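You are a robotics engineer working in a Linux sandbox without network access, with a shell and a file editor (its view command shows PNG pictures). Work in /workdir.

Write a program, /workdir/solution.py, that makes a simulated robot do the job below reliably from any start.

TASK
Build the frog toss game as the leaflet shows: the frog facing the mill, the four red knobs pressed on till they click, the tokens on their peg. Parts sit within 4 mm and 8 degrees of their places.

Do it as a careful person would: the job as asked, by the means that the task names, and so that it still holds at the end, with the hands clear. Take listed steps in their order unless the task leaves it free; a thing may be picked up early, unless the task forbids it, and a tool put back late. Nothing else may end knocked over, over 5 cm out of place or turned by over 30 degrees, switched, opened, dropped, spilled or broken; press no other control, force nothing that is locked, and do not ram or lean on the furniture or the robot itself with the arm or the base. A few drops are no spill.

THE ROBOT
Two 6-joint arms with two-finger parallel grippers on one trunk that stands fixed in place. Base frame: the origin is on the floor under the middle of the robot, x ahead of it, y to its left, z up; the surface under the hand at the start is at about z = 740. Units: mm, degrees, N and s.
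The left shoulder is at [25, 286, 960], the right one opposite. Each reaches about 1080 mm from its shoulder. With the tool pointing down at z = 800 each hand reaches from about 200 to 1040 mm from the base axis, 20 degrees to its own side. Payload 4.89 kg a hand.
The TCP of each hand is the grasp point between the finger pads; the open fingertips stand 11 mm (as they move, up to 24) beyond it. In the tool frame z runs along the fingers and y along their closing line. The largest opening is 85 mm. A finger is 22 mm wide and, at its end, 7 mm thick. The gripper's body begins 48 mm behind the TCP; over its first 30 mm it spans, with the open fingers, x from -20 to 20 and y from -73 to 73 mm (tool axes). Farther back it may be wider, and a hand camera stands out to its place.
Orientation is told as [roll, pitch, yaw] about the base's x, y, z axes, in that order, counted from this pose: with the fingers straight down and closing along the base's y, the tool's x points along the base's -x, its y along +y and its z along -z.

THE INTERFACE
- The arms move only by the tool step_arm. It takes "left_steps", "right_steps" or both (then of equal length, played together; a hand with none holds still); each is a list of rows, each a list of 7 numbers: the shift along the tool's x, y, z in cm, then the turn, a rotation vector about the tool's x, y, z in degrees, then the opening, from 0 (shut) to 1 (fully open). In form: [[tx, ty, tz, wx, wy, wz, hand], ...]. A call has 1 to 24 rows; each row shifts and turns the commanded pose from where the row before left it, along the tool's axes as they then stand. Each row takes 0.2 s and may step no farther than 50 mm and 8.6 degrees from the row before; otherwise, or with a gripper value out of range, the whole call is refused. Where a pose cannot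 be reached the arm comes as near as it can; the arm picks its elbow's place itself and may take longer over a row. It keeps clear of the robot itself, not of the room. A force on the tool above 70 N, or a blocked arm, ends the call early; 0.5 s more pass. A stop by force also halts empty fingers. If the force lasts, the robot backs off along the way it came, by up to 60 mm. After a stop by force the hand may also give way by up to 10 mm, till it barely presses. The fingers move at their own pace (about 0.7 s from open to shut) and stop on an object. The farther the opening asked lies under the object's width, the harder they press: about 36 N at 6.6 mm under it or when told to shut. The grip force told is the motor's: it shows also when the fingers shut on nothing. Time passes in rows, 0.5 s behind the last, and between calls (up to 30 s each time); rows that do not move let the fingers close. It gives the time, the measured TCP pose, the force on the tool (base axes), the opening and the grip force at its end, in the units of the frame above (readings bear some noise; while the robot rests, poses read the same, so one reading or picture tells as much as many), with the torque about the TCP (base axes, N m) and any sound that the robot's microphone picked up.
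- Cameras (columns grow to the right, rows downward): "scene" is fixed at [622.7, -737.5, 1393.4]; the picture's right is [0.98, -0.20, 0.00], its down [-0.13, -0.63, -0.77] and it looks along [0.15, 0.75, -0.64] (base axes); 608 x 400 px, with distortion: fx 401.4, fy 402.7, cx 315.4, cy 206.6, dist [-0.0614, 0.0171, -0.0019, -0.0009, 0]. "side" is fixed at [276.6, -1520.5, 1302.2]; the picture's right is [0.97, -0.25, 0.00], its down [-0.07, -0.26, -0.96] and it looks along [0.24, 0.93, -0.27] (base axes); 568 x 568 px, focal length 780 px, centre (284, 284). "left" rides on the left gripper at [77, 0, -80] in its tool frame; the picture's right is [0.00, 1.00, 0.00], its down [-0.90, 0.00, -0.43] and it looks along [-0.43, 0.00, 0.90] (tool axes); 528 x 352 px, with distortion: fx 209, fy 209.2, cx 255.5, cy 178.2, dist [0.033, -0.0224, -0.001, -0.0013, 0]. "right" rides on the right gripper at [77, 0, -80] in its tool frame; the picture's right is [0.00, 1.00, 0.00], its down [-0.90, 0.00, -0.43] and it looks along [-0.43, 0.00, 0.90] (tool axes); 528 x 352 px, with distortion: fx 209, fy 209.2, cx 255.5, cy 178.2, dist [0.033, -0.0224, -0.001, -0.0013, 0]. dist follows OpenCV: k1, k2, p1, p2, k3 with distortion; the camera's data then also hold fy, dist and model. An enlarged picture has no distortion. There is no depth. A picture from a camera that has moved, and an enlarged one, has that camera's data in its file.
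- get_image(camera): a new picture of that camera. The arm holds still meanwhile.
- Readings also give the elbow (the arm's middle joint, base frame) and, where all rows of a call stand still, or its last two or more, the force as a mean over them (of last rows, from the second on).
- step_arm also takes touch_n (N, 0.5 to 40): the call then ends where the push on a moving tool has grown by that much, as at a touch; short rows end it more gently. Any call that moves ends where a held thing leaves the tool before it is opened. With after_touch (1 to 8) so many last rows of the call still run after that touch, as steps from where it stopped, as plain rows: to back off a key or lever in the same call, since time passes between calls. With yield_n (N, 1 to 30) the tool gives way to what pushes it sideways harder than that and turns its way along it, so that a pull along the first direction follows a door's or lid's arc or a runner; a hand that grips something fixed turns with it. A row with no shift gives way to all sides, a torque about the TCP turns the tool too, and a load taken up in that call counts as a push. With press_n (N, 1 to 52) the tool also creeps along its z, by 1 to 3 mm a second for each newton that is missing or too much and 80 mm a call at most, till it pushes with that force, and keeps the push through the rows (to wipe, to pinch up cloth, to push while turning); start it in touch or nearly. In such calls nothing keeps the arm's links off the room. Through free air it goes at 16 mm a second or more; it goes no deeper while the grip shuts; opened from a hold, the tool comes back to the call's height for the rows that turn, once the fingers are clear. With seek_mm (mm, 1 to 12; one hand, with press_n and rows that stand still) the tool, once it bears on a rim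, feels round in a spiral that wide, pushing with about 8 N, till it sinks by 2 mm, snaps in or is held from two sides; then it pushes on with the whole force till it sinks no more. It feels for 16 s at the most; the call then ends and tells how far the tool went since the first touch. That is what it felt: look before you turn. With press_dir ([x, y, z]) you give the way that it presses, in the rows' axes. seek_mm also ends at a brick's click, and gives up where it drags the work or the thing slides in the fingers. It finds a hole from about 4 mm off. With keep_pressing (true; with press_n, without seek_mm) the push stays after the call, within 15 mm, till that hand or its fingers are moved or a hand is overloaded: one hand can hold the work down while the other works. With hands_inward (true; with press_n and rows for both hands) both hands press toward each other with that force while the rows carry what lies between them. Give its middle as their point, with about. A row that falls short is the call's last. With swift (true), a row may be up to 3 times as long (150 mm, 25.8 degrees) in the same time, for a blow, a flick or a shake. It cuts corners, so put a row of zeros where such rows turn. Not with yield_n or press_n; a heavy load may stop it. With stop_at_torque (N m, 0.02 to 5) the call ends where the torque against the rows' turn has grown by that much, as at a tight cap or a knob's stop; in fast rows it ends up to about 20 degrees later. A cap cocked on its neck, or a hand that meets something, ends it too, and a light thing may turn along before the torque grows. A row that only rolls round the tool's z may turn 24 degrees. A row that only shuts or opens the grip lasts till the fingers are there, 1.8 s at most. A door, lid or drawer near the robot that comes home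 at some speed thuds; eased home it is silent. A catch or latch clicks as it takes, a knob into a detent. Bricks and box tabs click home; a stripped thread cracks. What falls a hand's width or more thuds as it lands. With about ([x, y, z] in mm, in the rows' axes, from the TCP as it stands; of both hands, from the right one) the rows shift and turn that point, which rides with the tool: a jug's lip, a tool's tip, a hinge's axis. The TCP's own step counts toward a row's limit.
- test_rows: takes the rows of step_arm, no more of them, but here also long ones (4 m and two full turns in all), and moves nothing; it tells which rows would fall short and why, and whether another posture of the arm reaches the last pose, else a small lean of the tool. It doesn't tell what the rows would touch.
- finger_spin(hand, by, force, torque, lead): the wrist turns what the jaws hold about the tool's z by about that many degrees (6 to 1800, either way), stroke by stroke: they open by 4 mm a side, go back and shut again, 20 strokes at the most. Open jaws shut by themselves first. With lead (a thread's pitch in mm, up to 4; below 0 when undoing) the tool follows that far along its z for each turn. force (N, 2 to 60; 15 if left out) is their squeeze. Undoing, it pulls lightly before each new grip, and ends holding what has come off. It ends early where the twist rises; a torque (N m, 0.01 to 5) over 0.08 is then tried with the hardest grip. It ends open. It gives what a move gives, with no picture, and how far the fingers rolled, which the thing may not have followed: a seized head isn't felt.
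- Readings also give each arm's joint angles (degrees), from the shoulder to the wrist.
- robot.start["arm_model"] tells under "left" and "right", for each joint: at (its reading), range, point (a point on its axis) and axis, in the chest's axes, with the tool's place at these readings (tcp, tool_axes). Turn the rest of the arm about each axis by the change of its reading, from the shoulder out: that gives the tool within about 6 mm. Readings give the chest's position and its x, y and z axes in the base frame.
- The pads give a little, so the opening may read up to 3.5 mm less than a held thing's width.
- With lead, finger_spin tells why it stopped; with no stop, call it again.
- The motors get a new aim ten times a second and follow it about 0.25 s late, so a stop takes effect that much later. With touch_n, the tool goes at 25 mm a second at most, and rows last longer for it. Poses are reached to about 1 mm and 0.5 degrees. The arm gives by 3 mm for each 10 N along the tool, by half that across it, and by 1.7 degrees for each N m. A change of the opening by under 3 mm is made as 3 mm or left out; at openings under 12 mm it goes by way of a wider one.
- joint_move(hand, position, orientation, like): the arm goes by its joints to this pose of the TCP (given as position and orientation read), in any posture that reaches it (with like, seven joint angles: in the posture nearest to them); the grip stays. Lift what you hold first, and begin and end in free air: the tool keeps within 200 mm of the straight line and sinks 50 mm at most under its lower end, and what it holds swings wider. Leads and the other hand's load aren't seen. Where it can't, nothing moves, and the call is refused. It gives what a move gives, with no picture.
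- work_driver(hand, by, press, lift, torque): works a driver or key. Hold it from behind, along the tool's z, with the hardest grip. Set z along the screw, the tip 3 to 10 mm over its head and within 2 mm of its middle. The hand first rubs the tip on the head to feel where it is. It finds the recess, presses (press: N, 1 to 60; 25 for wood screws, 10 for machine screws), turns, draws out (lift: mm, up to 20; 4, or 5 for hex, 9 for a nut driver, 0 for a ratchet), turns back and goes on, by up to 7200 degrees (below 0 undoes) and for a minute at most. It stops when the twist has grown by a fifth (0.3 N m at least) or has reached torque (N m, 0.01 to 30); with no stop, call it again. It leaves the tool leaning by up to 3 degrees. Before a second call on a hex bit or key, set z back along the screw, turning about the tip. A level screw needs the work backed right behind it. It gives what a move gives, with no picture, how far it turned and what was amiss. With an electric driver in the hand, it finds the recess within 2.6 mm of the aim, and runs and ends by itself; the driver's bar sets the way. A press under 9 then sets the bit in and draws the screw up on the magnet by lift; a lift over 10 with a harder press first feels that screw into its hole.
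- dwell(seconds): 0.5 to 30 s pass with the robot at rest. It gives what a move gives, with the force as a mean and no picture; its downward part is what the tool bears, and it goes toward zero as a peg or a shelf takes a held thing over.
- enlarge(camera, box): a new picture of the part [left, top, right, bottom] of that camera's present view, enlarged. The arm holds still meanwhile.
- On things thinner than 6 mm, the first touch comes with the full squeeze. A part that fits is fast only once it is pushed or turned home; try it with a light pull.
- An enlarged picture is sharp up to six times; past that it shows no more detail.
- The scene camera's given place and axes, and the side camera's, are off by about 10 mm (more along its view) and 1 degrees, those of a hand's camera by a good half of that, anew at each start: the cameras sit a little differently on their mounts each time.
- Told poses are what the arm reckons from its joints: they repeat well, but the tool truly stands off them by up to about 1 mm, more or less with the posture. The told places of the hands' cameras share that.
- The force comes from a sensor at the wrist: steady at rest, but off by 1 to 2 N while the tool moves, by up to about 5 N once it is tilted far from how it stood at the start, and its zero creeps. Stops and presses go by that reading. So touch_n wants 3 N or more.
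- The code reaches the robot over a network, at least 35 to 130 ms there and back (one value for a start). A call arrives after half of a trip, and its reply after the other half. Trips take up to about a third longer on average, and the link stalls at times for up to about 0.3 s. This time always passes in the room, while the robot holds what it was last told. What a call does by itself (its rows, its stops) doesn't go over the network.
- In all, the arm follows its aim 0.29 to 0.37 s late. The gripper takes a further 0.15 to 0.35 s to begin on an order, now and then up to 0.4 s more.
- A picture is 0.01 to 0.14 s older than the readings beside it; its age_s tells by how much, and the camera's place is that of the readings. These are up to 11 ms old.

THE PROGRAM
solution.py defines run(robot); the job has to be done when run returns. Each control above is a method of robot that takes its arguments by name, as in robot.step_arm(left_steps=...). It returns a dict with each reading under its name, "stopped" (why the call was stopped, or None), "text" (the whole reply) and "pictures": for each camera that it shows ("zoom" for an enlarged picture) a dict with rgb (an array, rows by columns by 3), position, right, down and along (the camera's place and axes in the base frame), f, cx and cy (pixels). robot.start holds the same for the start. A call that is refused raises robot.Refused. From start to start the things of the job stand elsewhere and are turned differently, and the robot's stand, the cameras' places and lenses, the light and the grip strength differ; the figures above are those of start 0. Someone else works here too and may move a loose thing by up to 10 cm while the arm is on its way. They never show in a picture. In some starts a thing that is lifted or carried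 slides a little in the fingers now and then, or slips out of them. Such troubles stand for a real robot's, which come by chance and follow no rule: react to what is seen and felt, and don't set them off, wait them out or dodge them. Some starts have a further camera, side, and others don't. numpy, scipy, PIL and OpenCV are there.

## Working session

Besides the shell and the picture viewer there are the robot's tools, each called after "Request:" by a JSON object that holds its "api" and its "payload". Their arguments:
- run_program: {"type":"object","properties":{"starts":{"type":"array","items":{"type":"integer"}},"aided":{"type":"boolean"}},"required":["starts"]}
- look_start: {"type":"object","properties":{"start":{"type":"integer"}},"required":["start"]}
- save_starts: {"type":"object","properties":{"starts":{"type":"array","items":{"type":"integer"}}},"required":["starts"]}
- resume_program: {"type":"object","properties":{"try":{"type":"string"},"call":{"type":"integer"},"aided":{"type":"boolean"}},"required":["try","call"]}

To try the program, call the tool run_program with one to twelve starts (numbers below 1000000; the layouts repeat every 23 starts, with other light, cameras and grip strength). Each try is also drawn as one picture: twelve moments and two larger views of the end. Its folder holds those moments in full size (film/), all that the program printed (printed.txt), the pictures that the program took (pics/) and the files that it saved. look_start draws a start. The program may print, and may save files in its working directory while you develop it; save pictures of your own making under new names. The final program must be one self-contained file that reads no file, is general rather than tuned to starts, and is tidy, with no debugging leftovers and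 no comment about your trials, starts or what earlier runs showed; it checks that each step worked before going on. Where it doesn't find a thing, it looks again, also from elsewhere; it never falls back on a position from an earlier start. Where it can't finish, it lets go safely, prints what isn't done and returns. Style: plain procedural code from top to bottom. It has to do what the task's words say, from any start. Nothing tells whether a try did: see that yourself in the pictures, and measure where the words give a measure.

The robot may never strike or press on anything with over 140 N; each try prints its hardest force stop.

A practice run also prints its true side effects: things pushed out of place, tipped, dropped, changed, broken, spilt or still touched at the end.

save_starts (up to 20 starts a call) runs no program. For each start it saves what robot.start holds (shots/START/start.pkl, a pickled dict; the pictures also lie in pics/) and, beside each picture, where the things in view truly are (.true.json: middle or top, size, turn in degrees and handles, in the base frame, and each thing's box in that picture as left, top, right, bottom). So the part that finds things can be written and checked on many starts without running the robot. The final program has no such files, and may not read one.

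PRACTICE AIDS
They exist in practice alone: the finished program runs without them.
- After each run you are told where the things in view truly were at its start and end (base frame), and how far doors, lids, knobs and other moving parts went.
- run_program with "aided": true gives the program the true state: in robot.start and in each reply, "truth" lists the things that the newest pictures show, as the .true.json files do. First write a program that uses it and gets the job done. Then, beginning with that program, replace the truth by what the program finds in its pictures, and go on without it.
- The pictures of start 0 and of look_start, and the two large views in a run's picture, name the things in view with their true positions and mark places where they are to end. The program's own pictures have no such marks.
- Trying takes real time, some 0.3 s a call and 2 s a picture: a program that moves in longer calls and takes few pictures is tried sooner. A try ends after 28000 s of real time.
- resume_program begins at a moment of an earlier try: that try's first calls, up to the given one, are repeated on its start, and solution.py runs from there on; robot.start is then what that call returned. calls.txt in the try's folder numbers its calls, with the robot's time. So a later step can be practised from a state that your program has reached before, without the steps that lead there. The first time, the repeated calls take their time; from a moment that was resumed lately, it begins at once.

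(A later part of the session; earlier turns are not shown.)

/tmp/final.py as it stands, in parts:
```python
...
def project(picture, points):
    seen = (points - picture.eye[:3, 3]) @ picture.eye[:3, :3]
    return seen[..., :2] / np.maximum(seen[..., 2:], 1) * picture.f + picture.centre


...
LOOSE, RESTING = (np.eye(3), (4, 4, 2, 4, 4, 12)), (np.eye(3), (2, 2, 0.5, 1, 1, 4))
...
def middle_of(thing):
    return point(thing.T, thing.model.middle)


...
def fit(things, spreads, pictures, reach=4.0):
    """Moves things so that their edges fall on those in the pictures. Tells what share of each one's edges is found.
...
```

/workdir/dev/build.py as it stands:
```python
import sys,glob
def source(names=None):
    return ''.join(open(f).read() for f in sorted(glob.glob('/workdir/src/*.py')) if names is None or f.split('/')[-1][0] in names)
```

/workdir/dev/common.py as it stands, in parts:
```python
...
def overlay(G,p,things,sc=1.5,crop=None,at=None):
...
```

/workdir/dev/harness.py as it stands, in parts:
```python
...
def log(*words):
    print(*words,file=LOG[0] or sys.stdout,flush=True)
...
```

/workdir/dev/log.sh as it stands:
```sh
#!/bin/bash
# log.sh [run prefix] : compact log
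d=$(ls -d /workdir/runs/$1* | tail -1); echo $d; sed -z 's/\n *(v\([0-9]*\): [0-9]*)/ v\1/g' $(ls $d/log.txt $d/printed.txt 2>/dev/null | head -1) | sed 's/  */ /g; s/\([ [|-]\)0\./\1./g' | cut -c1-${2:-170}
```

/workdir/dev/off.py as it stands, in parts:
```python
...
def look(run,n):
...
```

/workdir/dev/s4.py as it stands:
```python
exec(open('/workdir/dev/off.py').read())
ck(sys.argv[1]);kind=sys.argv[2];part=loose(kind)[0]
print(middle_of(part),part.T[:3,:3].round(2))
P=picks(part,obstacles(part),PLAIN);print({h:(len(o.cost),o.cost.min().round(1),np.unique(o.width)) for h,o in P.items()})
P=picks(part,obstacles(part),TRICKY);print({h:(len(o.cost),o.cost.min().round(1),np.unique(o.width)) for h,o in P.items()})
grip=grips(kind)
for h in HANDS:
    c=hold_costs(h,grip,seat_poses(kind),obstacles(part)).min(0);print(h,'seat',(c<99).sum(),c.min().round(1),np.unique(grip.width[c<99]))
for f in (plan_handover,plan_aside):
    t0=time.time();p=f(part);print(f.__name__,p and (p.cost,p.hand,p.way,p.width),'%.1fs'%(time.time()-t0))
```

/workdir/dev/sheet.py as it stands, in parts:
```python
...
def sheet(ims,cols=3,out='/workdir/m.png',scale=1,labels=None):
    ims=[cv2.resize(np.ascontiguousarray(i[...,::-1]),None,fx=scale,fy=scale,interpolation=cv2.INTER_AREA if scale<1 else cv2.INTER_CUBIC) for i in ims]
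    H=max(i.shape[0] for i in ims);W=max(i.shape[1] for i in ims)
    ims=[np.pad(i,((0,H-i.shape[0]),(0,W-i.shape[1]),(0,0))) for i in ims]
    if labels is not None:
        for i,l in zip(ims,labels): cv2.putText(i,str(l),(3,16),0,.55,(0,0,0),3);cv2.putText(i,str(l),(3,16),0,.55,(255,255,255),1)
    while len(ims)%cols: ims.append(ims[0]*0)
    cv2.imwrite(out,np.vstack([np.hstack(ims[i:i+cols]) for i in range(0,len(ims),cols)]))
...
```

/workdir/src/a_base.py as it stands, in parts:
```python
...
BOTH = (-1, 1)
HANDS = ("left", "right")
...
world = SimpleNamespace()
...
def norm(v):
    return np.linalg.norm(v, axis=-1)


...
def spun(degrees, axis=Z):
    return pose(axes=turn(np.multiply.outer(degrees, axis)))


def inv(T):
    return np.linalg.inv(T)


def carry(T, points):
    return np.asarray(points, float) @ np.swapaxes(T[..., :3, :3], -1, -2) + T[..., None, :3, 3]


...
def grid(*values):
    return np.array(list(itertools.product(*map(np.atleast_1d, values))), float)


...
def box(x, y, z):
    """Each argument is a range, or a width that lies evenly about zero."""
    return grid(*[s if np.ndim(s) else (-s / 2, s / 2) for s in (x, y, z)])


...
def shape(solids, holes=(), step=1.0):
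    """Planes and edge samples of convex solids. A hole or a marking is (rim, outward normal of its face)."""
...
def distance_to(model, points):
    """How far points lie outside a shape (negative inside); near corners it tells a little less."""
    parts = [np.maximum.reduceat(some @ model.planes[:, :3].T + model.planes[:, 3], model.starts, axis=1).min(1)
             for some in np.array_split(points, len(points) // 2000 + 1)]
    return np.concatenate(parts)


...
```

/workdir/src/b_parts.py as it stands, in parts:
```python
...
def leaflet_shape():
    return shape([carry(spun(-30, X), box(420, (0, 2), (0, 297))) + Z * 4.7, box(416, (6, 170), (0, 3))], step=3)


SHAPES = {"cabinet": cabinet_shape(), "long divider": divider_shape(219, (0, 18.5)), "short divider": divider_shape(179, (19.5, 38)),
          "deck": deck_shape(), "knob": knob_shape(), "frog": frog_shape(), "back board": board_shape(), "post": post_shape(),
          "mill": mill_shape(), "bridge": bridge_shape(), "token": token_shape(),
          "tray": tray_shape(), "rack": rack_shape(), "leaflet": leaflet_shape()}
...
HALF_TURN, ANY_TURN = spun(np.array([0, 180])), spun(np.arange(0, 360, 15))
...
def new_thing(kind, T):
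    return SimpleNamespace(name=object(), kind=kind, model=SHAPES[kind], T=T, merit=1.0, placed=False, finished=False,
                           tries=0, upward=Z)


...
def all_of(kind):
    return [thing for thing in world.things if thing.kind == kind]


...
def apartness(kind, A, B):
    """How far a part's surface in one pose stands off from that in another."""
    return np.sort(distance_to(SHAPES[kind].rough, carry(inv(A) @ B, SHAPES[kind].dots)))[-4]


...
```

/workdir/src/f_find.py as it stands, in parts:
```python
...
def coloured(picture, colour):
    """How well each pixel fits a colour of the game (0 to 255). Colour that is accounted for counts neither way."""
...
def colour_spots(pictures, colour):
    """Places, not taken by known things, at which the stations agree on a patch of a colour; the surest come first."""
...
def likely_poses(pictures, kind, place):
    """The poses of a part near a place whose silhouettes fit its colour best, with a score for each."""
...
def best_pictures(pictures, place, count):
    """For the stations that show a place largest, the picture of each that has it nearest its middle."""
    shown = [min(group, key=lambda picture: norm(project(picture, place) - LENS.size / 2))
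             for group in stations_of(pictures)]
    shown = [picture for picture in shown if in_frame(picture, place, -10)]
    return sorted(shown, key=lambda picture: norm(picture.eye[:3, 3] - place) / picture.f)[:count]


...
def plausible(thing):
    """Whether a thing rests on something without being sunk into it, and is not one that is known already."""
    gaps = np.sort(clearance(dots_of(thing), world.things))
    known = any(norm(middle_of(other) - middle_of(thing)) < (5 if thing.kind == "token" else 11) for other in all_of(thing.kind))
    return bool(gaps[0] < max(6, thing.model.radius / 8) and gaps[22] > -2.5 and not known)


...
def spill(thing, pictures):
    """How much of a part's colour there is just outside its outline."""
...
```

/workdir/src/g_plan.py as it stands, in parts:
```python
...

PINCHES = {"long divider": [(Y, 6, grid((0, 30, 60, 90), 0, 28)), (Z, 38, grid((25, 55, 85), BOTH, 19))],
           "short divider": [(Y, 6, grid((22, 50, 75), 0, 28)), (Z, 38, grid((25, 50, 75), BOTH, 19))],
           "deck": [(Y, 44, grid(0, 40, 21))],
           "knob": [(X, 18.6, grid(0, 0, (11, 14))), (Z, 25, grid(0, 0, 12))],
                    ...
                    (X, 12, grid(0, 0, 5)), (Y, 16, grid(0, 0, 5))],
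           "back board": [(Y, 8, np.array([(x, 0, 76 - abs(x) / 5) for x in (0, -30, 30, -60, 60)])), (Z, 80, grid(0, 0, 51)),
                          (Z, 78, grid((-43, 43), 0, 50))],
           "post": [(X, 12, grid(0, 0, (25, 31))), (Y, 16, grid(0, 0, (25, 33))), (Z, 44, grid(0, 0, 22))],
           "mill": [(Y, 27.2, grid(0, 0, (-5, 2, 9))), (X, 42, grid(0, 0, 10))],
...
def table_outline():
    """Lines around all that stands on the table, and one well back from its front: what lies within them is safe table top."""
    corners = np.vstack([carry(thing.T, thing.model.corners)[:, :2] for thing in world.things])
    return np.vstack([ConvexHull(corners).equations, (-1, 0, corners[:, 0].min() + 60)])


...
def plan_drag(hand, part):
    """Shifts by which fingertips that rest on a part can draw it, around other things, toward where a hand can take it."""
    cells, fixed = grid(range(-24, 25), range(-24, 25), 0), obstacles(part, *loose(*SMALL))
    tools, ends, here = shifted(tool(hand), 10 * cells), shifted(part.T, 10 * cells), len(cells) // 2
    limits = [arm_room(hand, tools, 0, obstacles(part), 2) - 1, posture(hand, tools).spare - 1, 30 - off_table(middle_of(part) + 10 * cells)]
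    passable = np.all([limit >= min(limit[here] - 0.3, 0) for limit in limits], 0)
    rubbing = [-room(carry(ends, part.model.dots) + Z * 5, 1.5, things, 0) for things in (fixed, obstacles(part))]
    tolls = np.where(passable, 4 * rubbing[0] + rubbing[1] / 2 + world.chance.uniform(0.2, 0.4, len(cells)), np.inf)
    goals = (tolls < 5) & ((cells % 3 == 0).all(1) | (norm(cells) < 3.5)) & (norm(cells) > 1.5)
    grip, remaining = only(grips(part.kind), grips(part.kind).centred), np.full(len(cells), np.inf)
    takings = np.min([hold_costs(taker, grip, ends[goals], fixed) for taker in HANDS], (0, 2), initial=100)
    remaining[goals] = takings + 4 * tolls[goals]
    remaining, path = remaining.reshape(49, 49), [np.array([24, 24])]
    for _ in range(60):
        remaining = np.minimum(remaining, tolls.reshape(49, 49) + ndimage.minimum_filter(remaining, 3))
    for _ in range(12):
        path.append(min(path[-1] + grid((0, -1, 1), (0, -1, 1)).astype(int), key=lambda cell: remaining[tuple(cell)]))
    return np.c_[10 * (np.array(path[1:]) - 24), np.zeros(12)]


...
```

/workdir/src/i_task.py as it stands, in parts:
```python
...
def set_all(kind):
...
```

View /workdir/m.png

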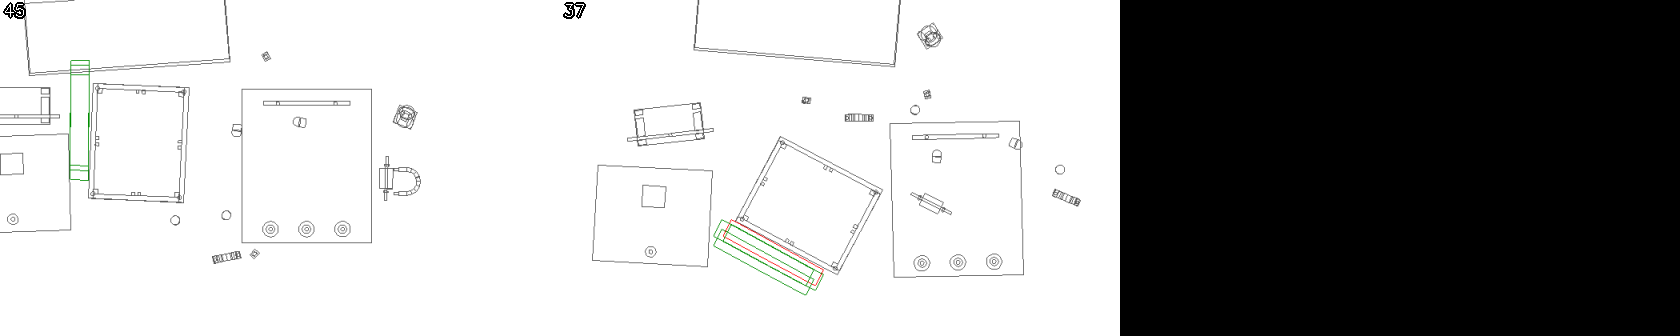

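```bash
cd /workdir; python - <<'E'
p='/workdir/src/b_parts.py';s=open(p).read()
s=s.replace("""    return shape([carry(spun(-30, X), box(420, (0, 2), (0, 297))) + Z * 4.7, box(416, (6, 170), (0, 3))], step=3)""","""    sheet = carry(spun(-30, X), box(420, (0, 2), (0, 297))) + Z * 4.7
    return shape([sheet, box(416, (6, 170), (0, 3)), box(380, (13, 110), (0, 22))], step=3)""")
open(p,'w').write(s)
E
export OMP_NUM_THREADS=1; timeout 280 python dev/u2.py 'back board' '[31]' 'range(1,3)' flat 2>&1 | cut -c1-200; cat dev/all.sh; cat > solution.py <<'E'
import sys; sys.path.insert(0,'/workdir/dev')
import build as B_; exec(compile(B_.source(),'program','exec')); exec(open('/workdir/dev/harness.py').read())
RESUME='033_start14/ck714.pkl'
def build(): set_all('back board')
E
```

```text
31 [794.  88. 744.] drag[30.  0.] drag[20.  0.] drag[20.  0.] across8 5s
31 [786.  86. 744.] drag[30.  0.] drag[20. 10.] drag[ 30. -10.] across8 5s
export OMP_NUM_THREADS=1 OPENBLAS_NUM_THREADS=1
python d7.py "[36,37,38,39,40,42,44,45,48,57,23]+['021_start%d'%s for s in (60,61,63,64,65)]" > o1.txt 2>&1 &
python d7.py "[*range(24,35)]+['021_start%d'%s for s in (66,67,68,69)]" > o2.txt 2>&1; wait; cat o1.txt o2.txt | cut -c1-170 | sed 's/    */ /g'
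```

Request:
{"api": "resume_program", "payload": {"try": "033_start14", "call": 714}}

```text
start 14: the program ran to its end; ended at 923 s after 142 calls; force stops 0; side effects: none; picture: runs/034_start14/film.png
truly, at the start (base frame, mm): green game cabinet middle [722.0, 64.0, 776.0], turned -118.0 degrees; long divider middle [912.0, 358.0, 767.0], turned -84.0 degrees; short divider middle [869.0, 353.0, 767.0], turned -84.0 degrees; cream game deck middle [701.0, 390.0, 763.0], turned -93.0 degrees; green back board middle [865.0, -241.0, 790.0], turned -89.0 degrees; brass frog middle [1073.0, -189.0, 767.0], turned -54.0 degrees; black mill post middle [940.0, 69.0, 762.0], turned 175.0 degrees; blue bridge middle [904.0, -39.0, 768.0], turned -90.0 degrees; black mill post middle [952.0, -182.0, 762.0], turned -79.0 degrees; blue bridge middle [738.0, -472.0, 768.0], turned 68.0 degrees; red paddle mill middle [725.0, -191.0, 770.0], turned 63.0 degrees; brass token middle [602.0, -171.0, 769.0], turned -89.0 degrees; brass token middle [603.0, -246.0, 769.0], turned -89.0 degrees; brass token middle [605.0, -321.0, 769.0], turned -89.0 degrees; red corner knob middle [796.0, -457.0, 753.0], turned -74.0 degrees; red corner knob middle [849.0, -365.0, 765.0], turned 70.0 degrees
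truly, at the end (base frame, mm): green game cabinet middle [720.0, 63.0, 776.0], turned -117.0 degrees; long divider middle [720.0, 64.0, 767.0], turned 63.0 degrees; short divider middle [720.0, 64.0, 767.0], turned 153.0 degrees; cream game deck middle [721.0, 64.0, 813.0], turned -117.0 degrees; green back board middle [799.0, 23.0, 836.0], turned -117.0 degrees; brass frog middle [755.0, 46.0, 835.0], turned -117.0 degrees; black mill post middle [940.0, 69.0, 762.0], turned 175.0 degrees; blue bridge middle [957.0, -50.0, 747.0], turned -122.0 degrees; black mill post middle [952.0, -182.0, 762.0], turned -79.0 degrees; blue bridge middle [738.0, -472.0, 768.0], turned 68.0 degrees; red paddle mill middle [725.0, -191.0, 770.0], turned 63.0 degrees; brass token middle [602.0, -171.0, 769.0], turned -89.0 degrees; brass token middle [603.0, -246.0, 769.0], turned -89.0 degrees; brass token middle [605.0, -321.0, 769.0], turned -89.0 degrees; red corner knob middle [750.0, -76.0, 815.0], turned 158.0 degrees; red corner knob middle [691.0, 202.0, 815.0], turned 176.0 degrees
Setback: the back board had to be drawn out.
Not done: post, mill, bridge, token
calls 856 cpu 16 mem 235 1 troubles: 780 the back board had to be drawn out
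```

```bash
cd /workdir; dev/log.sh 034 170 | head -40; sed -i "s#^RESUME=.*#RESUME='033_start11/ck181.pkl'#; s#set_all('back board')#set_all('long divider')#" solution.py; dev/log.sh 033_start15 100 | grep -A3 -E "stock back board" | grep -E "call|stock"
```

```text
/workdir/runs/034_start14
--- call 714 cpu 1 mem 117
 775 touch back board right [ .01 -.08 1.64 | .10 .30 -.10] [-.4, -.4, .4]
 779 dragged back board [821.79 -74.12 759. ] [881.9 -73.1 784.1] 
 780 TROUBLE the back board had to be drawn out
 833 borne bridge .19
 833 gone: [('bridge', [904.0, -39.0, 768.0])]
 833 stock back board[874. -72. 755.] t94 m1.50 bridge[950. -50. 751.] t99 m1.33 missing [] v1
--- call 774 cpu 11 mem 214
 833 PLAN back board right across to [717. 317. 818.] t45 cost 7.1 width 80 tilts 7 45 [874. -72. 755.]
 849 hover back board right found .93 [ .07 -.28 -.14 | .27 .11 .01] open 85.0 v2
 856 shut gap 80.1 of 80.0 [-.20 .06 -.14 |-.13 -.18 .00] [.1, .5, 1.3]
 870 look [.86] [-.26 -.17 .00 | .40 -.05 .16] v3
 876 shut gap 8.1 of 8.0 [-.23 .13 .75 |-.03 -.04 -.02] [.8, 1.7, .7]
--- call 794 cpu 13 mem 214
 895 look [.84 .86] [-.40 .03 1.02 | .08 .16 -.20] [-.06 .12 .00 | .00 -.00 .07] v4
 897 look [.84 .86] [ .03 -.17 -.31 |-.01 -.00 .02] [ .09 -.09 .00 | .00 .00 .02] v5
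 905 entry 0 False [ .07 .20 -4.58 | .26 -.16 -.05] [-.3, 1.1, .0]
 905 look [.84 .85] [ .05 -.00 .31 | .02 -.03 -.02] [-.10 .06 .00 |-.00 -.00 -.04] v6
 908 look [.87 .86] [-.14 .07 -.15 |-.02 -.02 .01] [ .04 -.17 .00 |-.00 -.00 .01] v7
 908 foot [.2 .2] [-.9, 1.9, 3.0]
 912 SET back board .93 [-.02 .08 -.08 | .09 .05 -.04] [ .2 -. ] v8
 989 stock back board[897. 119. 787.] t159 m1.01 missing ['post']
--- call 972 cpu 150 mem 472
 1048 stock back board[897. 120. 784.] t161 m1.06 post[923. 1. 746.] t89 m1.25 missing []
--- call 1008 cpu 155 mem 472
 1118 stock back board[965. 135. 744.] t90 m1.69 missing []
--- call 1061 cpu 159 mem 472
 1171 stock back board[1004. 156. 744.] t90 m1.78 missing []
--- call 1098 cpu 163 mem 472
 1230 stock back board[1004. 108. 744.] t90 m1.69 missing []
--- call 1137 cpu 167 mem 472
 1291 stock back board[961. 97. 744.] t90 m1.53 missing []
--- call 1175 cpu 171 mem 472
 1341 stock back board[1006. 97. 744.] t90 m1.72 missing []
--- call 1212 cpu 176 mem 472
```

Request:
{"api": "resume_program", "payload": {"try": "033_start11", "call": 181}}

```text
start 11: the program ran to its end; ended at 347 s after 126 calls; force stops 0; side effects: none; picture: runs/035_start11/film.png
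truly, at the start (base frame, mm): green game cabinet middle [761.0, 211.0, 776.0], turned -90.0 degrees; long divider middle [992.0, 454.0, 767.0], turned -64.0 degrees; short divider middle [953.0, 435.0, 767.0], turned -64.0 degrees; cream game deck middle [689.0, 496.0, 763.0], turned -75.0 degrees; green back board middle [877.0, -95.0, 790.0], turned -91.0 degrees; brass frog middle [999.0, -87.0, 758.0], turned -167.0 degrees; black mill post middle [897.0, 153.0, 762.0], turned -112.0 degrees; blue bridge middle [679.0, -294.0, 768.0], turned 113.0 degrees; black mill post middle [621.0, 268.0, 762.0], turned -36.0 degrees; blue bridge middle [823.0, -287.0, 768.0], turned 55.0 degrees; red paddle mill middle [694.0, -173.0, 770.0], turned -4.0 degrees; brass token middle [617.0, -13.0, 769.0], turned -91.0 degrees; brass token middle [615.0, -88.0, 769.0], turned -91.0 degrees; brass token middle [613.0, -163.0, 769.0], turned -91.0 degrees; red corner knob middle [661.0, 38.0, 765.0], turned -146.0 degrees; red corner knob middle [857.0, 78.0, 753.0], turned 89.0 degrees
truly, at the end (base frame, mm): green game cabinet middle [761.0, 211.0, 776.0], turned -90.0 degrees; long divider middle [762.0, 211.0, 767.0], turned 90.0 degrees; short divider middle [953.0, 435.0, 767.0], turned -63.0 degrees; cream game deck middle [689.0, 496.0, 763.0], turned -75.0 degrees; green back board middle [877.0, -95.0, 790.0], turned -91.0 degrees; brass frog middle [999.0, -87.0, 758.0], turned -167.0 degrees; black mill post middle [684.0, -19.0, 778.0], turned 0.0 degrees; blue bridge middle [679.0, -294.0, 768.0], turned 113.0 degrees; black mill post middle [621.0, 268.0, 762.0], turned -36.0 degrees; blue bridge middle [823.0, -287.0, 768.0], turned 55.0 degrees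; red paddle mill middle [694.0, -173.0, 770.0], turned -4.0 degrees; brass token middle [617.0, -13.0, 769.0], turned -91.0 degrees; brass token middle [615.0, -88.0, 769.0], turned -91.0 degrees; brass token middle [613.0, -163.0, 769.0], turned -91.0 degrees; red corner knob middle [662.0, 36.0, 765.0], turned -65.0 degrees; red corner knob middle [858.0, 77.0, 749.0], turned 131.0 degrees
Not done: short divider, deck, knob, frog, back board, post, mill, bridge, token
calls 307 cpu 19 mem 224 0 troubles:
```

```bash
cd /workdir; dev/log.sh 035 170 | grep -v "look " | head -30; dev/log.sh 033_start11 1500 | sed -n 3p | grep -o "knob[^k]*" ; sed -i "s#^RESUME=.*#RESUME='033_start15/ck972.pkl'#; s#set_all('long divider')#set_all('back board')#" solution.py
```

```text
/workdir/runs/035_start11
--- call 181 cpu 1 mem 116
 195 PLAN post left aside to [684. -20. 756.] t0 cost 6.8 width 12 tilts 0 0 [880. 410. 762.]
 216 hover post left found .95 [-.59 -.76 -.20 |-.49 .13 -.53] open 36.0 v1
 222 shut gap 12.0 of 12.0 [-.02 -.18 .10 |-.01 -.13 .13] [.4, .1, .3]
 233 put down [ .28 -.20 -.20 |-.20 .20 .20]
--- call 192 cpu 12 mem 170
 236 PLAN long divider left aside to [864. 400. 743.] t90 cost 56.3 width 38 tilts 18 0 [883. 354. 749.]
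 242 hover long divider left found .94 [-.08 .03 -.13 |-.41 .09 .08] open 62.0 v2
 248 shut gap 38.0 of 38.0 [ .53 -.43 .45 |-.24 .10 -.18] [.5, .3, 2.2]
 258 put down [-.13 -.10 .59 |-.09 -.05 -.10]
--- call 203 cpu 13 mem 170
 261 PLAN long divider left across to [663. 4. 837.] t47 cost 7.9 width 38 tilts 0 45 [880. 410. 743.]
 264 hover long divider left found .91 [-.31 -.42 .40 | .12 .04 -.06] open 62.0 v3
 270 shut gap 38.0 of 38.0 [-.15 .33 -.49 |-.03 .01 -.04] [.5, .2, -.1]
 290 shut gap 6.1 of 6.0 [ .29 -.41 .27 |-.01 -.24 -.18] [-1.4, -2.2, -.2]
--- call 222 cpu 15 mem 170
 321 entry 0 False [-.01 .03 -4.22 |-.25 .02 .08] [-1.0, -.1, .9]
 330 foot [.5 1.3] [-.7, 1.1, -.1]
 335 SET long divider .89 [-.26 .05 .17 | .81 .02 .03] [.5 .2] v11
knob[774. -17. 765.] t89 m1.39 
knob[662. 38. 765.] t89 m1.40 
knob[858. 78. 753.] t65 m1.27 
knob[ 917. -186. 753.] t1 m1.22 mill[ 695. -173. 770.] t90 m1.32 bridge[ 680. -295. 768.] t0 m1.31 bridge[ 823. -288. 768.] t0 m1.30 post[622. 268. 762.] t0 m1.08 post[898. 153. 762.] t1 m1.07 missing [] v1
```

Request:
{"api": "resume_program", "payload": {"try": "033_start15", "call": 972}}

```text
start 15: the program ran to its end; ended at 1771 s after 731 calls; force stops 0; side effects: none; picture: runs/036_start15/film.png
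truly, at the start (base frame, mm): green game cabinet middle [780.0, 157.0, 776.0], turned -82.0 degrees; long divider middle [950.0, 449.0, 767.0], turned -107.0 degrees; short divider middle [908.0, 462.0, 767.0], turned -107.0 degrees; cream game deck middle [702.0, 492.0, 763.0], turned -88.0 degrees; green back board middle [885.0, -155.0, 790.0], turned -90.0 degrees; brass frog middle [619.0, 95.0, 767.0], turned -21.0 degrees; black mill post middle [838.0, 10.0, 746.0], turned 90.0 degrees; blue bridge middle [626.0, -338.0, 768.0], turned -27.0 degrees; black mill post middle [923.0, 25.0, 762.0], turned 75.0 degrees; blue bridge middle [822.0, -365.0, 768.0], turned 112.0 degrees; red paddle mill middle [724.0, -2.0, 754.0], turned -1.0 degrees; brass token middle [623.0, -80.0, 769.0], turned -90.0 degrees; brass token middle [623.0, -155.0, 769.0], turned -90.0 degrees; brass token middle [623.0, -230.0, 769.0], turned -90.0 degrees; red corner knob middle [961.0, -133.0, 753.0], turned -91.0 degrees; red corner knob middle [610.0, 182.0, 753.0], turned -164.0 degrees
truly, at the end (base frame, mm): green game cabinet middle [776.0, 158.0, 776.0], turned -81.0 degrees; long divider middle [777.0, 158.0, 767.0], turned -81.0 degrees; short divider middle [776.0, 158.0, 767.0], turned 9.0 degrees; cream game deck middle [776.0, 158.0, 813.0], turned -81.0 degrees; green back board middle [905.0, 111.0, 780.0], turned -79.0 degrees; brass frog middle [813.0, 164.0, 835.0], turned -81.0 degrees; black mill post middle [838.0, 10.0, 746.0], turned 90.0 degrees; blue bridge middle [626.0, -338.0, 768.0], turned -27.0 degrees; black mill post middle [922.0, 1.0, 746.0], turned 99.0 degrees; blue bridge middle [822.0, -365.0, 768.0], turned 112.0 degrees; red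 paddle mill middle [724.0, -2.0, 754.0], turned -1.0 degrees; brass token middle [623.0, -80.0, 769.0], turned -90.0 degrees; brass token middle [623.0, -155.0, 769.0], turned -90.0 degrees; brass token middle [623.0, -230.0, 769.0], turned -90.0 degrees; red corner knob middle [882.0, 63.0, 815.0], turned -4.0 degrees; red corner knob middle [670.0, 253.0, 815.0], turned 174.0 degrees
Setback: the back board had to be drawn out.
Setback: the back board had to be drawn out.
Setback: the back board had to be drawn out.
Setback: the back board had to be drawn out.
Setback: the back board had to be drawn out.
Setback: the back board had to be drawn out.
Setback: the back board had to be drawn out.
Setback: the back board had to be drawn out.
Setback: the back board had to be drawn out.
Not done: back board, post, mill, bridge, token
calls 1703 cpu 96 mem 269 9 troubles: 1009 the back board had to be drawn out; 1080 the back board had to be drawn out; 1148 the back board had to be drawn out; 1217 the back board had to be drawn out; 1276 the back board had to be drawn out; 1335 the back board had to be drawn out; 1398 the back board had to be drawn out; 1448 the back board had to be drawn out
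```

```bash
cd /workdir; dev/log.sh 036 170 | grep -v -E "look |^---|TROUBLE" | head -50; cat > dev/u1.py <<'E'
exec(open('/workdir/dev/off.py').read())
ims=[];L=[]
for run,n in [('033_start15/',67),('036_start15/',2),('036_start15/',8)]:
    pics,th,_=look(run,n);b=[t for t in world.things if t.kind=='back board']
    at=middle_of(b[0]) if b else np.array([905,111,780.])
    if b: print(n,b[0].T[:3,:3].round(2).tolist())
    for p in best_pictures(pics,at,3): ims.append(overlay(globals(),p,b,1.));L.append(str(n))
sheet(ims,3,labels=L)
E
OMP_NUM_THREADS=1 python dev/u1.py
```

```text
/workdir/runs/036_start15
 1004 touch back board left [ 4.28 1.41 18.50 | .04 -.40 -.08] [2.1, -.9, 1.0]
 1008 dragged back board [907.98 112.79 773. ] [928.1 105.1 788. ] 
 1058 stock back board[898. 120. 784.] t160 m1.08 post[923. 1. 746.] t90 m1.11 missing [] v1
 1075 touch back board left [ .28 .55 7.50 |-.17 .15 .27] [.5, -.8, 1.4]
 1078 dragged back board [894.59 106.44 811. ] [901.4 84.7 839.5] 
 1126 stock back board[902. 114. 783.] t154 m1.02 missing [] v2
 1143 touch back board left [ 2.48 .71 18.10 |-.21 -.25 -.16] [4.0, .7, .4]
 1146 dragged back board [912.16 95.23 778. ] [928.2 106.3 785.7] 
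 1195 stock back board[902. 114. 782.] t153 m1.08 missing [] v3
 1211 touch back board left [ 1.91 1.07 17.10 |-.28 -.52 -.19] [4.3, .9, -.1]
 1215 dragged back board [912.03 95.16 778. ] [928.4 107.3 786.3] 
 1250 stock back board[901. 114. 782.] t153 m1.06 missing [] v4
 1270 touch back board left [ 1.88 1.17 17.90 |-.04 .00 .09] [1.9, -.6, 1.0]
 1274 dragged back board [907.77 124.35 775. ] [934. 92.7 781. ] 
 1312 stock back board[900. 114. 783.] t154 m1.03 missing [] v5
 1329 touch back board left [-.42 .27 7.14 |-.10 .10 .10] [.6, -.7, .4]
 1333 dragged back board [890.52 119.93 809. ] [910.5 121.6 845. ] 
 1373 stock back board[900. 117. 783.] t155 m1.10 missing [] v6
 1393 touch back board left [-.11 -.35 6.14 | .00 .00 -.20] [.8, -.5, .5]
 1397 dragged back board [890.61 123.35 810. ] [911.4 104. 820.6] 
 1427 stock back board[906. 111. 780.] t146 m1.03 missing [] v7
 1443 touch back board left [ 1.15 -.34 16.40 |-.12 .02 .00] [1.5, -.9, 1.0]
 1447 dragged back board [907.62 118.46 782. ] [915.3 139.6 801.9] 
 1482 stock back board[905. 111. 780.] t146 m1.15 missing [] v8
 1506 touch back board left [ 1.32 1.22 16.00 |-.12 .12 -.10] [3.2, .1, .7]
 1510 dragged back board [907.35 118.4 782. ] [923.3 140.8 789.8] 
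 1542 stock missing ['back board'] v9
 1626 stock missing ['back board'] v10
 1695 stock missing ['back board'] v11
 1761 stock missing ['back board'] v12
67 [[0.19, -0.92, 0.35], [-0.98, -0.17, 0.08], [-0.01, -0.35, -0.94]]
2 [[0.2, -0.88, 0.43], [-0.98, -0.16, 0.11], [-0.03, -0.44, -0.9]]
8 [[-0.18, 0.82, 0.54], [0.98, 0.14, 0.13], [0.03, 0.56, -0.83]]
```

View /workdir/m.png

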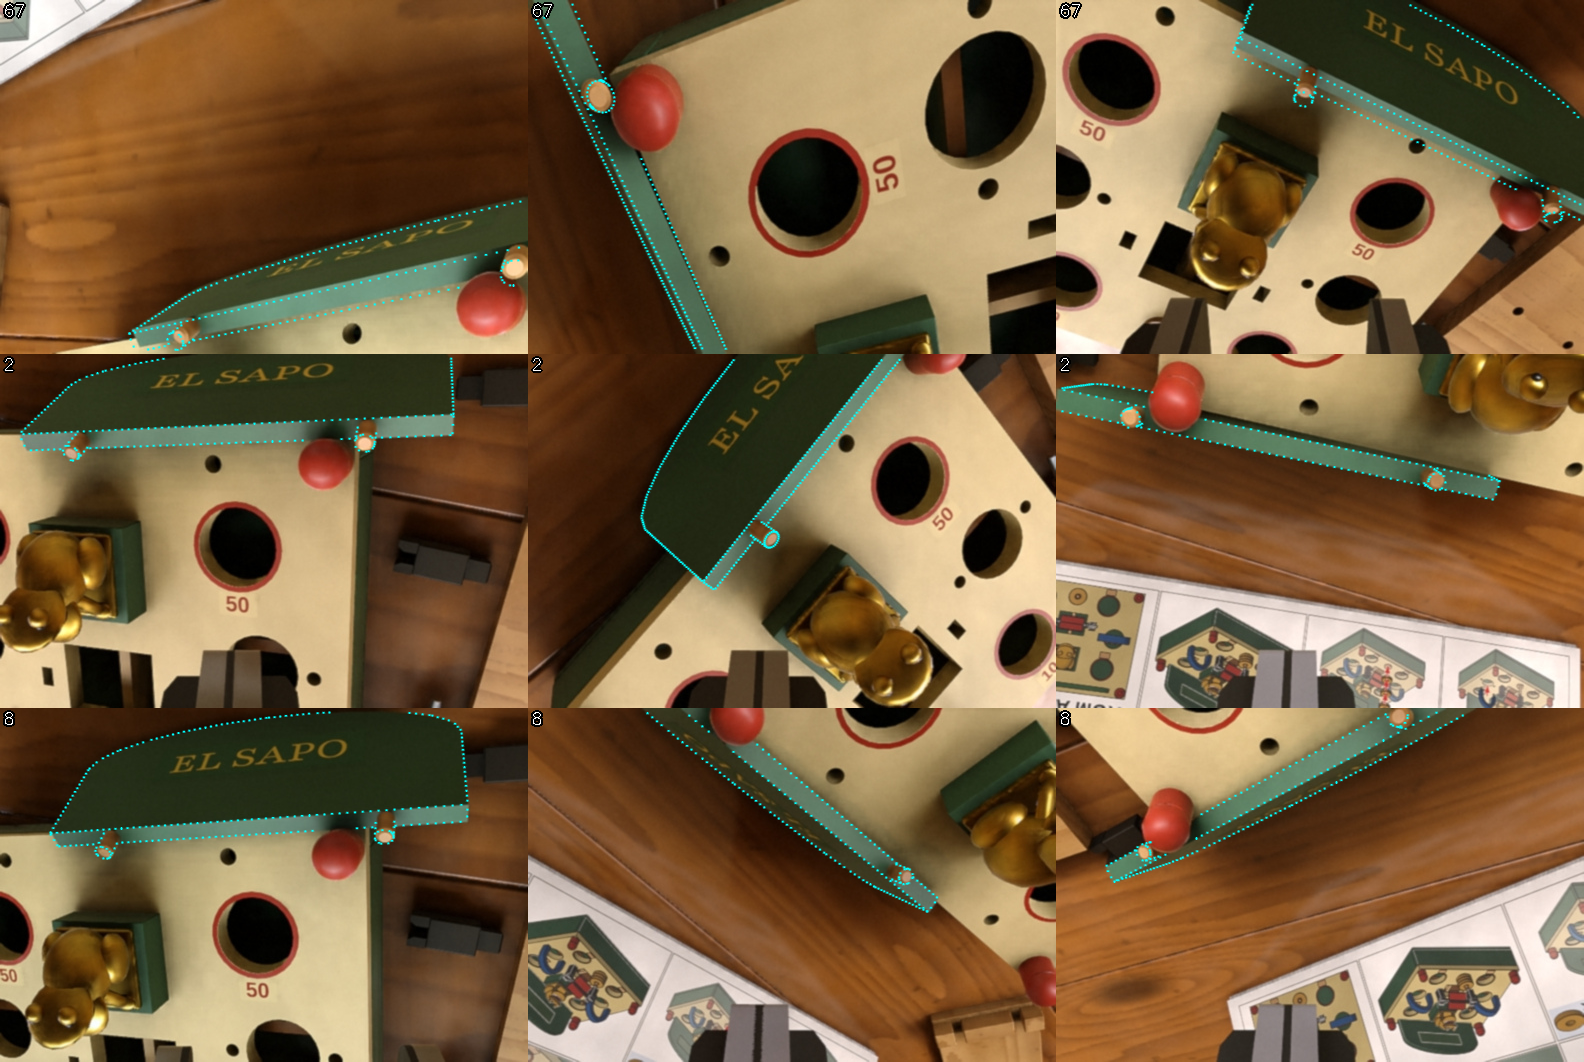

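```bash
cd /workdir; python - <<'E'
p='/workdir/src/g_plan.py';s=open(p).read()
a=s.index('PINCHES = ');b=s.index('           "deck": [(Y, 44')
s=s[:a]+'''PINCHES = {"long divider": [(Y, 6, grid((0, 30, 60, 90), 0, 28)), (Y, 6, grid((40, 95), 0, 6)), (Z, 38, grid((25, 55, 85), BOTH, 19))],
           "short divider": [(Y, 6, grid((22, 50, 75), 0, 28)), (Y, 6, grid((30, 75), 0, 6)), (Z, 38, grid((25, 50, 75), BOTH, 19))],
'''+s[b:]
a=s.index('           "back board": [(Y, 8');b=s.index('           "post": [(X, 12')
s=s[:a]+'''           "back board": [(Y, 8, np.array([(x, 0, 76 - abs(x) / 5) for x in (0, -30, 30, -60, 60)])),
                          (Y, 8, grid((-78, -30, 30, 78), 0, 18)), (Z, 80, grid(0, 0, 51)), (Z, 78, grid((-43, 43), 0, 50))],
'''+s[b:]
s=s.replace("((cells % 3 == 0).all(1) | (norm(cells) < 3.5)) & (norm(cells) > 1.5)","((cells % 3 == 0).all(1) | (norm(cells) < 3.5)) & (norm(cells) > world.chance.uniform(1, 6))")
open(p,'w').write(s)
E
export OMP_NUM_THREADS=1; python dev/s4.py 033_start15/ck972.pkl 'back board'; ls runs/036_start15 | grep ck | tr '\n' ' '; cat > dev/u3.py <<'E'
exec(open('/workdir/dev/off.py').read())
world.now={'time_s':0};world.held=dict.fromkeys(HANDS);world.mistakes=[];world.doubts=[]
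true=np.array([905,111,780.])
for n in (8,9,10,11):
    pics,new,_=look('036_start15/',n)
    if n==8: T8=all_of('back board')[0].T
    world.things=[t for t in world.things if t.kind!='back board'];world.table=table_outline()
    S=colour_spots(pics,'green');print(n,len(S),[(s.round().tolist(),round(float(distance_to(SHAPES['back board'],carry(inv(T8),[s]))[0]))) for s in S[:5]])
    for s in S[:2]:
        G=likely_poses(pics,'back board',s);print('   ',[(round(float(g),2),round(float(min(apartness('back board',T8@H,T) for H in HALF_TURN)))) for g,T in G])
    b=new_thing('back board',T8);v=best_pictures(pics,middle_of(b),7);print('    true',[fit([b],[LOOSE],v,r)[0].round(2) for r in (6,2.5)],middle_of(b),'spill',spill(b,v),plausible(b))
E
python dev/u3.py
```

```text
[896.94 119.06 786.99] [[ 0.19 -0.92  0.35]
 [-0.98 -0.17  0.08]
 [-0.01 -0.35 -0.94]]
{'left': (54, np.float64(3.4), array([8])), 'right': (46, np.float64(3.5), array([8]))}
{'left': (84, np.float64(3.5), array([8])), 'right': (62, np.float64(3.6), array([8]))}
left seat 402 0.4 [8]
right seat 18 3.9 [8]
plan_handover (np.float64(9.248199203875052), 'right', 'across', np.int64(8)) 0.8s
plan_aside (np.float64(29.610016002872683), 'right', 'aside', np.int64(16)) 9.8s
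ck1026.pkl ck1079.pkl ck1132.pkl ck1176.pkl ck1220.pkl ck1265.pkl ck1302.pkl ck1346.pkl ck972.pkl 8 24 [([901.0, 33.0, 805.0], -1), ([898.0, 153.0, 775.0], -1), ([892.0, 174.0, 775.0], 1), ([1063.0, 63.0, 823.0], 143), ([901.0, 135.0, 775.0], -1)]
    [(0.39, 89), (0.38, 16), (0.37, 71), (0.37, 11), (0.36, 26)]
    [(0.51, 70), (0.49, 92), (0.46, 69), (0.44, 107), (0.43, 78)]
    true [np.float64(0.9), np.float64(0.9)] [905.35 110.47 779.81] spill 0.00010890351357125364 True
9 41 [([901.0, 30.0, 805.0], -1), ([922.0, 51.0, 757.0], 3), ([913.0, 72.0, 769.0], 1), ([907.0, 102.0, 769.0], 2), ([904.0, 117.0, 769.0], 2)]
    [(0.15, 16), (0.14, 20), (0.11, 67), (0.11, 27), (0.1, 24)]
    [(0.21, 97), (0.21, 76), (0.21, 72), (0.2, 95), (0.19, 125)]
    true [np.float64(0.91), np.float64(0.91)] [905.19 110.75 780.18] spill 0.0 True
10 15 [([901.0, 27.0, 805.0], -1), ([883.0, 132.0, 805.0], -3), ([886.0, 108.0, 811.0], 2), ([874.0, 192.0, 805.0], -3), ([889.0, 189.0, 775.0], 2)]
    [(0.1, 19), (0.1, 22), (0.09, 21), (0.08, 27), (0.08, 29)]
    [(0.11, 25), (0.11, 24), (0.1, 21), (0.08, 29), (0.07, 20)]
    true [np.float64(0.91), np.float64(0.91)] [905.31 110.82 779.85] spill 0.0026215327518316583 True
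11 21 [([901.0, 30.0, 805.0], -1), ([886.0, 120.0, 805.0], -3), ([883.0, 141.0, 805.0], -4), ([886.0, 102.0, 811.0], 3), ([871.0, 189.0, 811.0], 0)]
    [(0.09, 22), (0.08, 12), (0.07, 26), (0.06, 33), (0.05, 51)]
    [(0.13, 13), (0.08, 23), (0.08, 16), (0.07, 13), (0.05, 22)]
    true [np.float64(0.87), np.float64(0.87)] [905.3  110.88 779.95] spill 0.008670898180544548 True
```

```bash
cd /workdir; cat > dev/u1.py <<'E'
exec(open('/workdir/dev/off.py').read())
ims=[];L=[]
for run,n in [('036_start15/',9),('036_start15/',10)]:
    pics,th,_=look(run,n);at=np.array([905,111,780.])
    P=best_pictures(pics,at,4)
    for p in P:
        ims.append(p.rgb);L.append(str(n));u=project(p,at+(8,0,-10)).astype(int).clip(3,(520,345));c=np.log(p.rgb[u[1]-2:u[1]+3,u[0]-2:u[0]+3].mean((0,1))+3);print(np.exp(c).round(),'u %.2f v %.2f'%(c[0]-c[1],c[2]-c[1]))
    for p in P: ims.append(np.dstack([coloured(p,'green')]*3));L.append('')
sheet(ims,4,labels=L,scale=.75)
E
OMP_NUM_THREADS=1 python dev/u1.py
```

```text
[61. 62. 38.] u -0.02 v -0.49
[56. 53. 31.] u 0.05 v -0.54
[109.  85.  29.] u 0.25 v -1.09
[ 87. 120.  95.] u -0.32 v -0.23
[55. 54. 30.] u 0.01 v -0.58
[64. 59. 26.] u 0.07 v -0.82
[64. 65. 41.] u -0.01 v -0.46
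[54. 51. 23.] u 0.04 v -0.80
```

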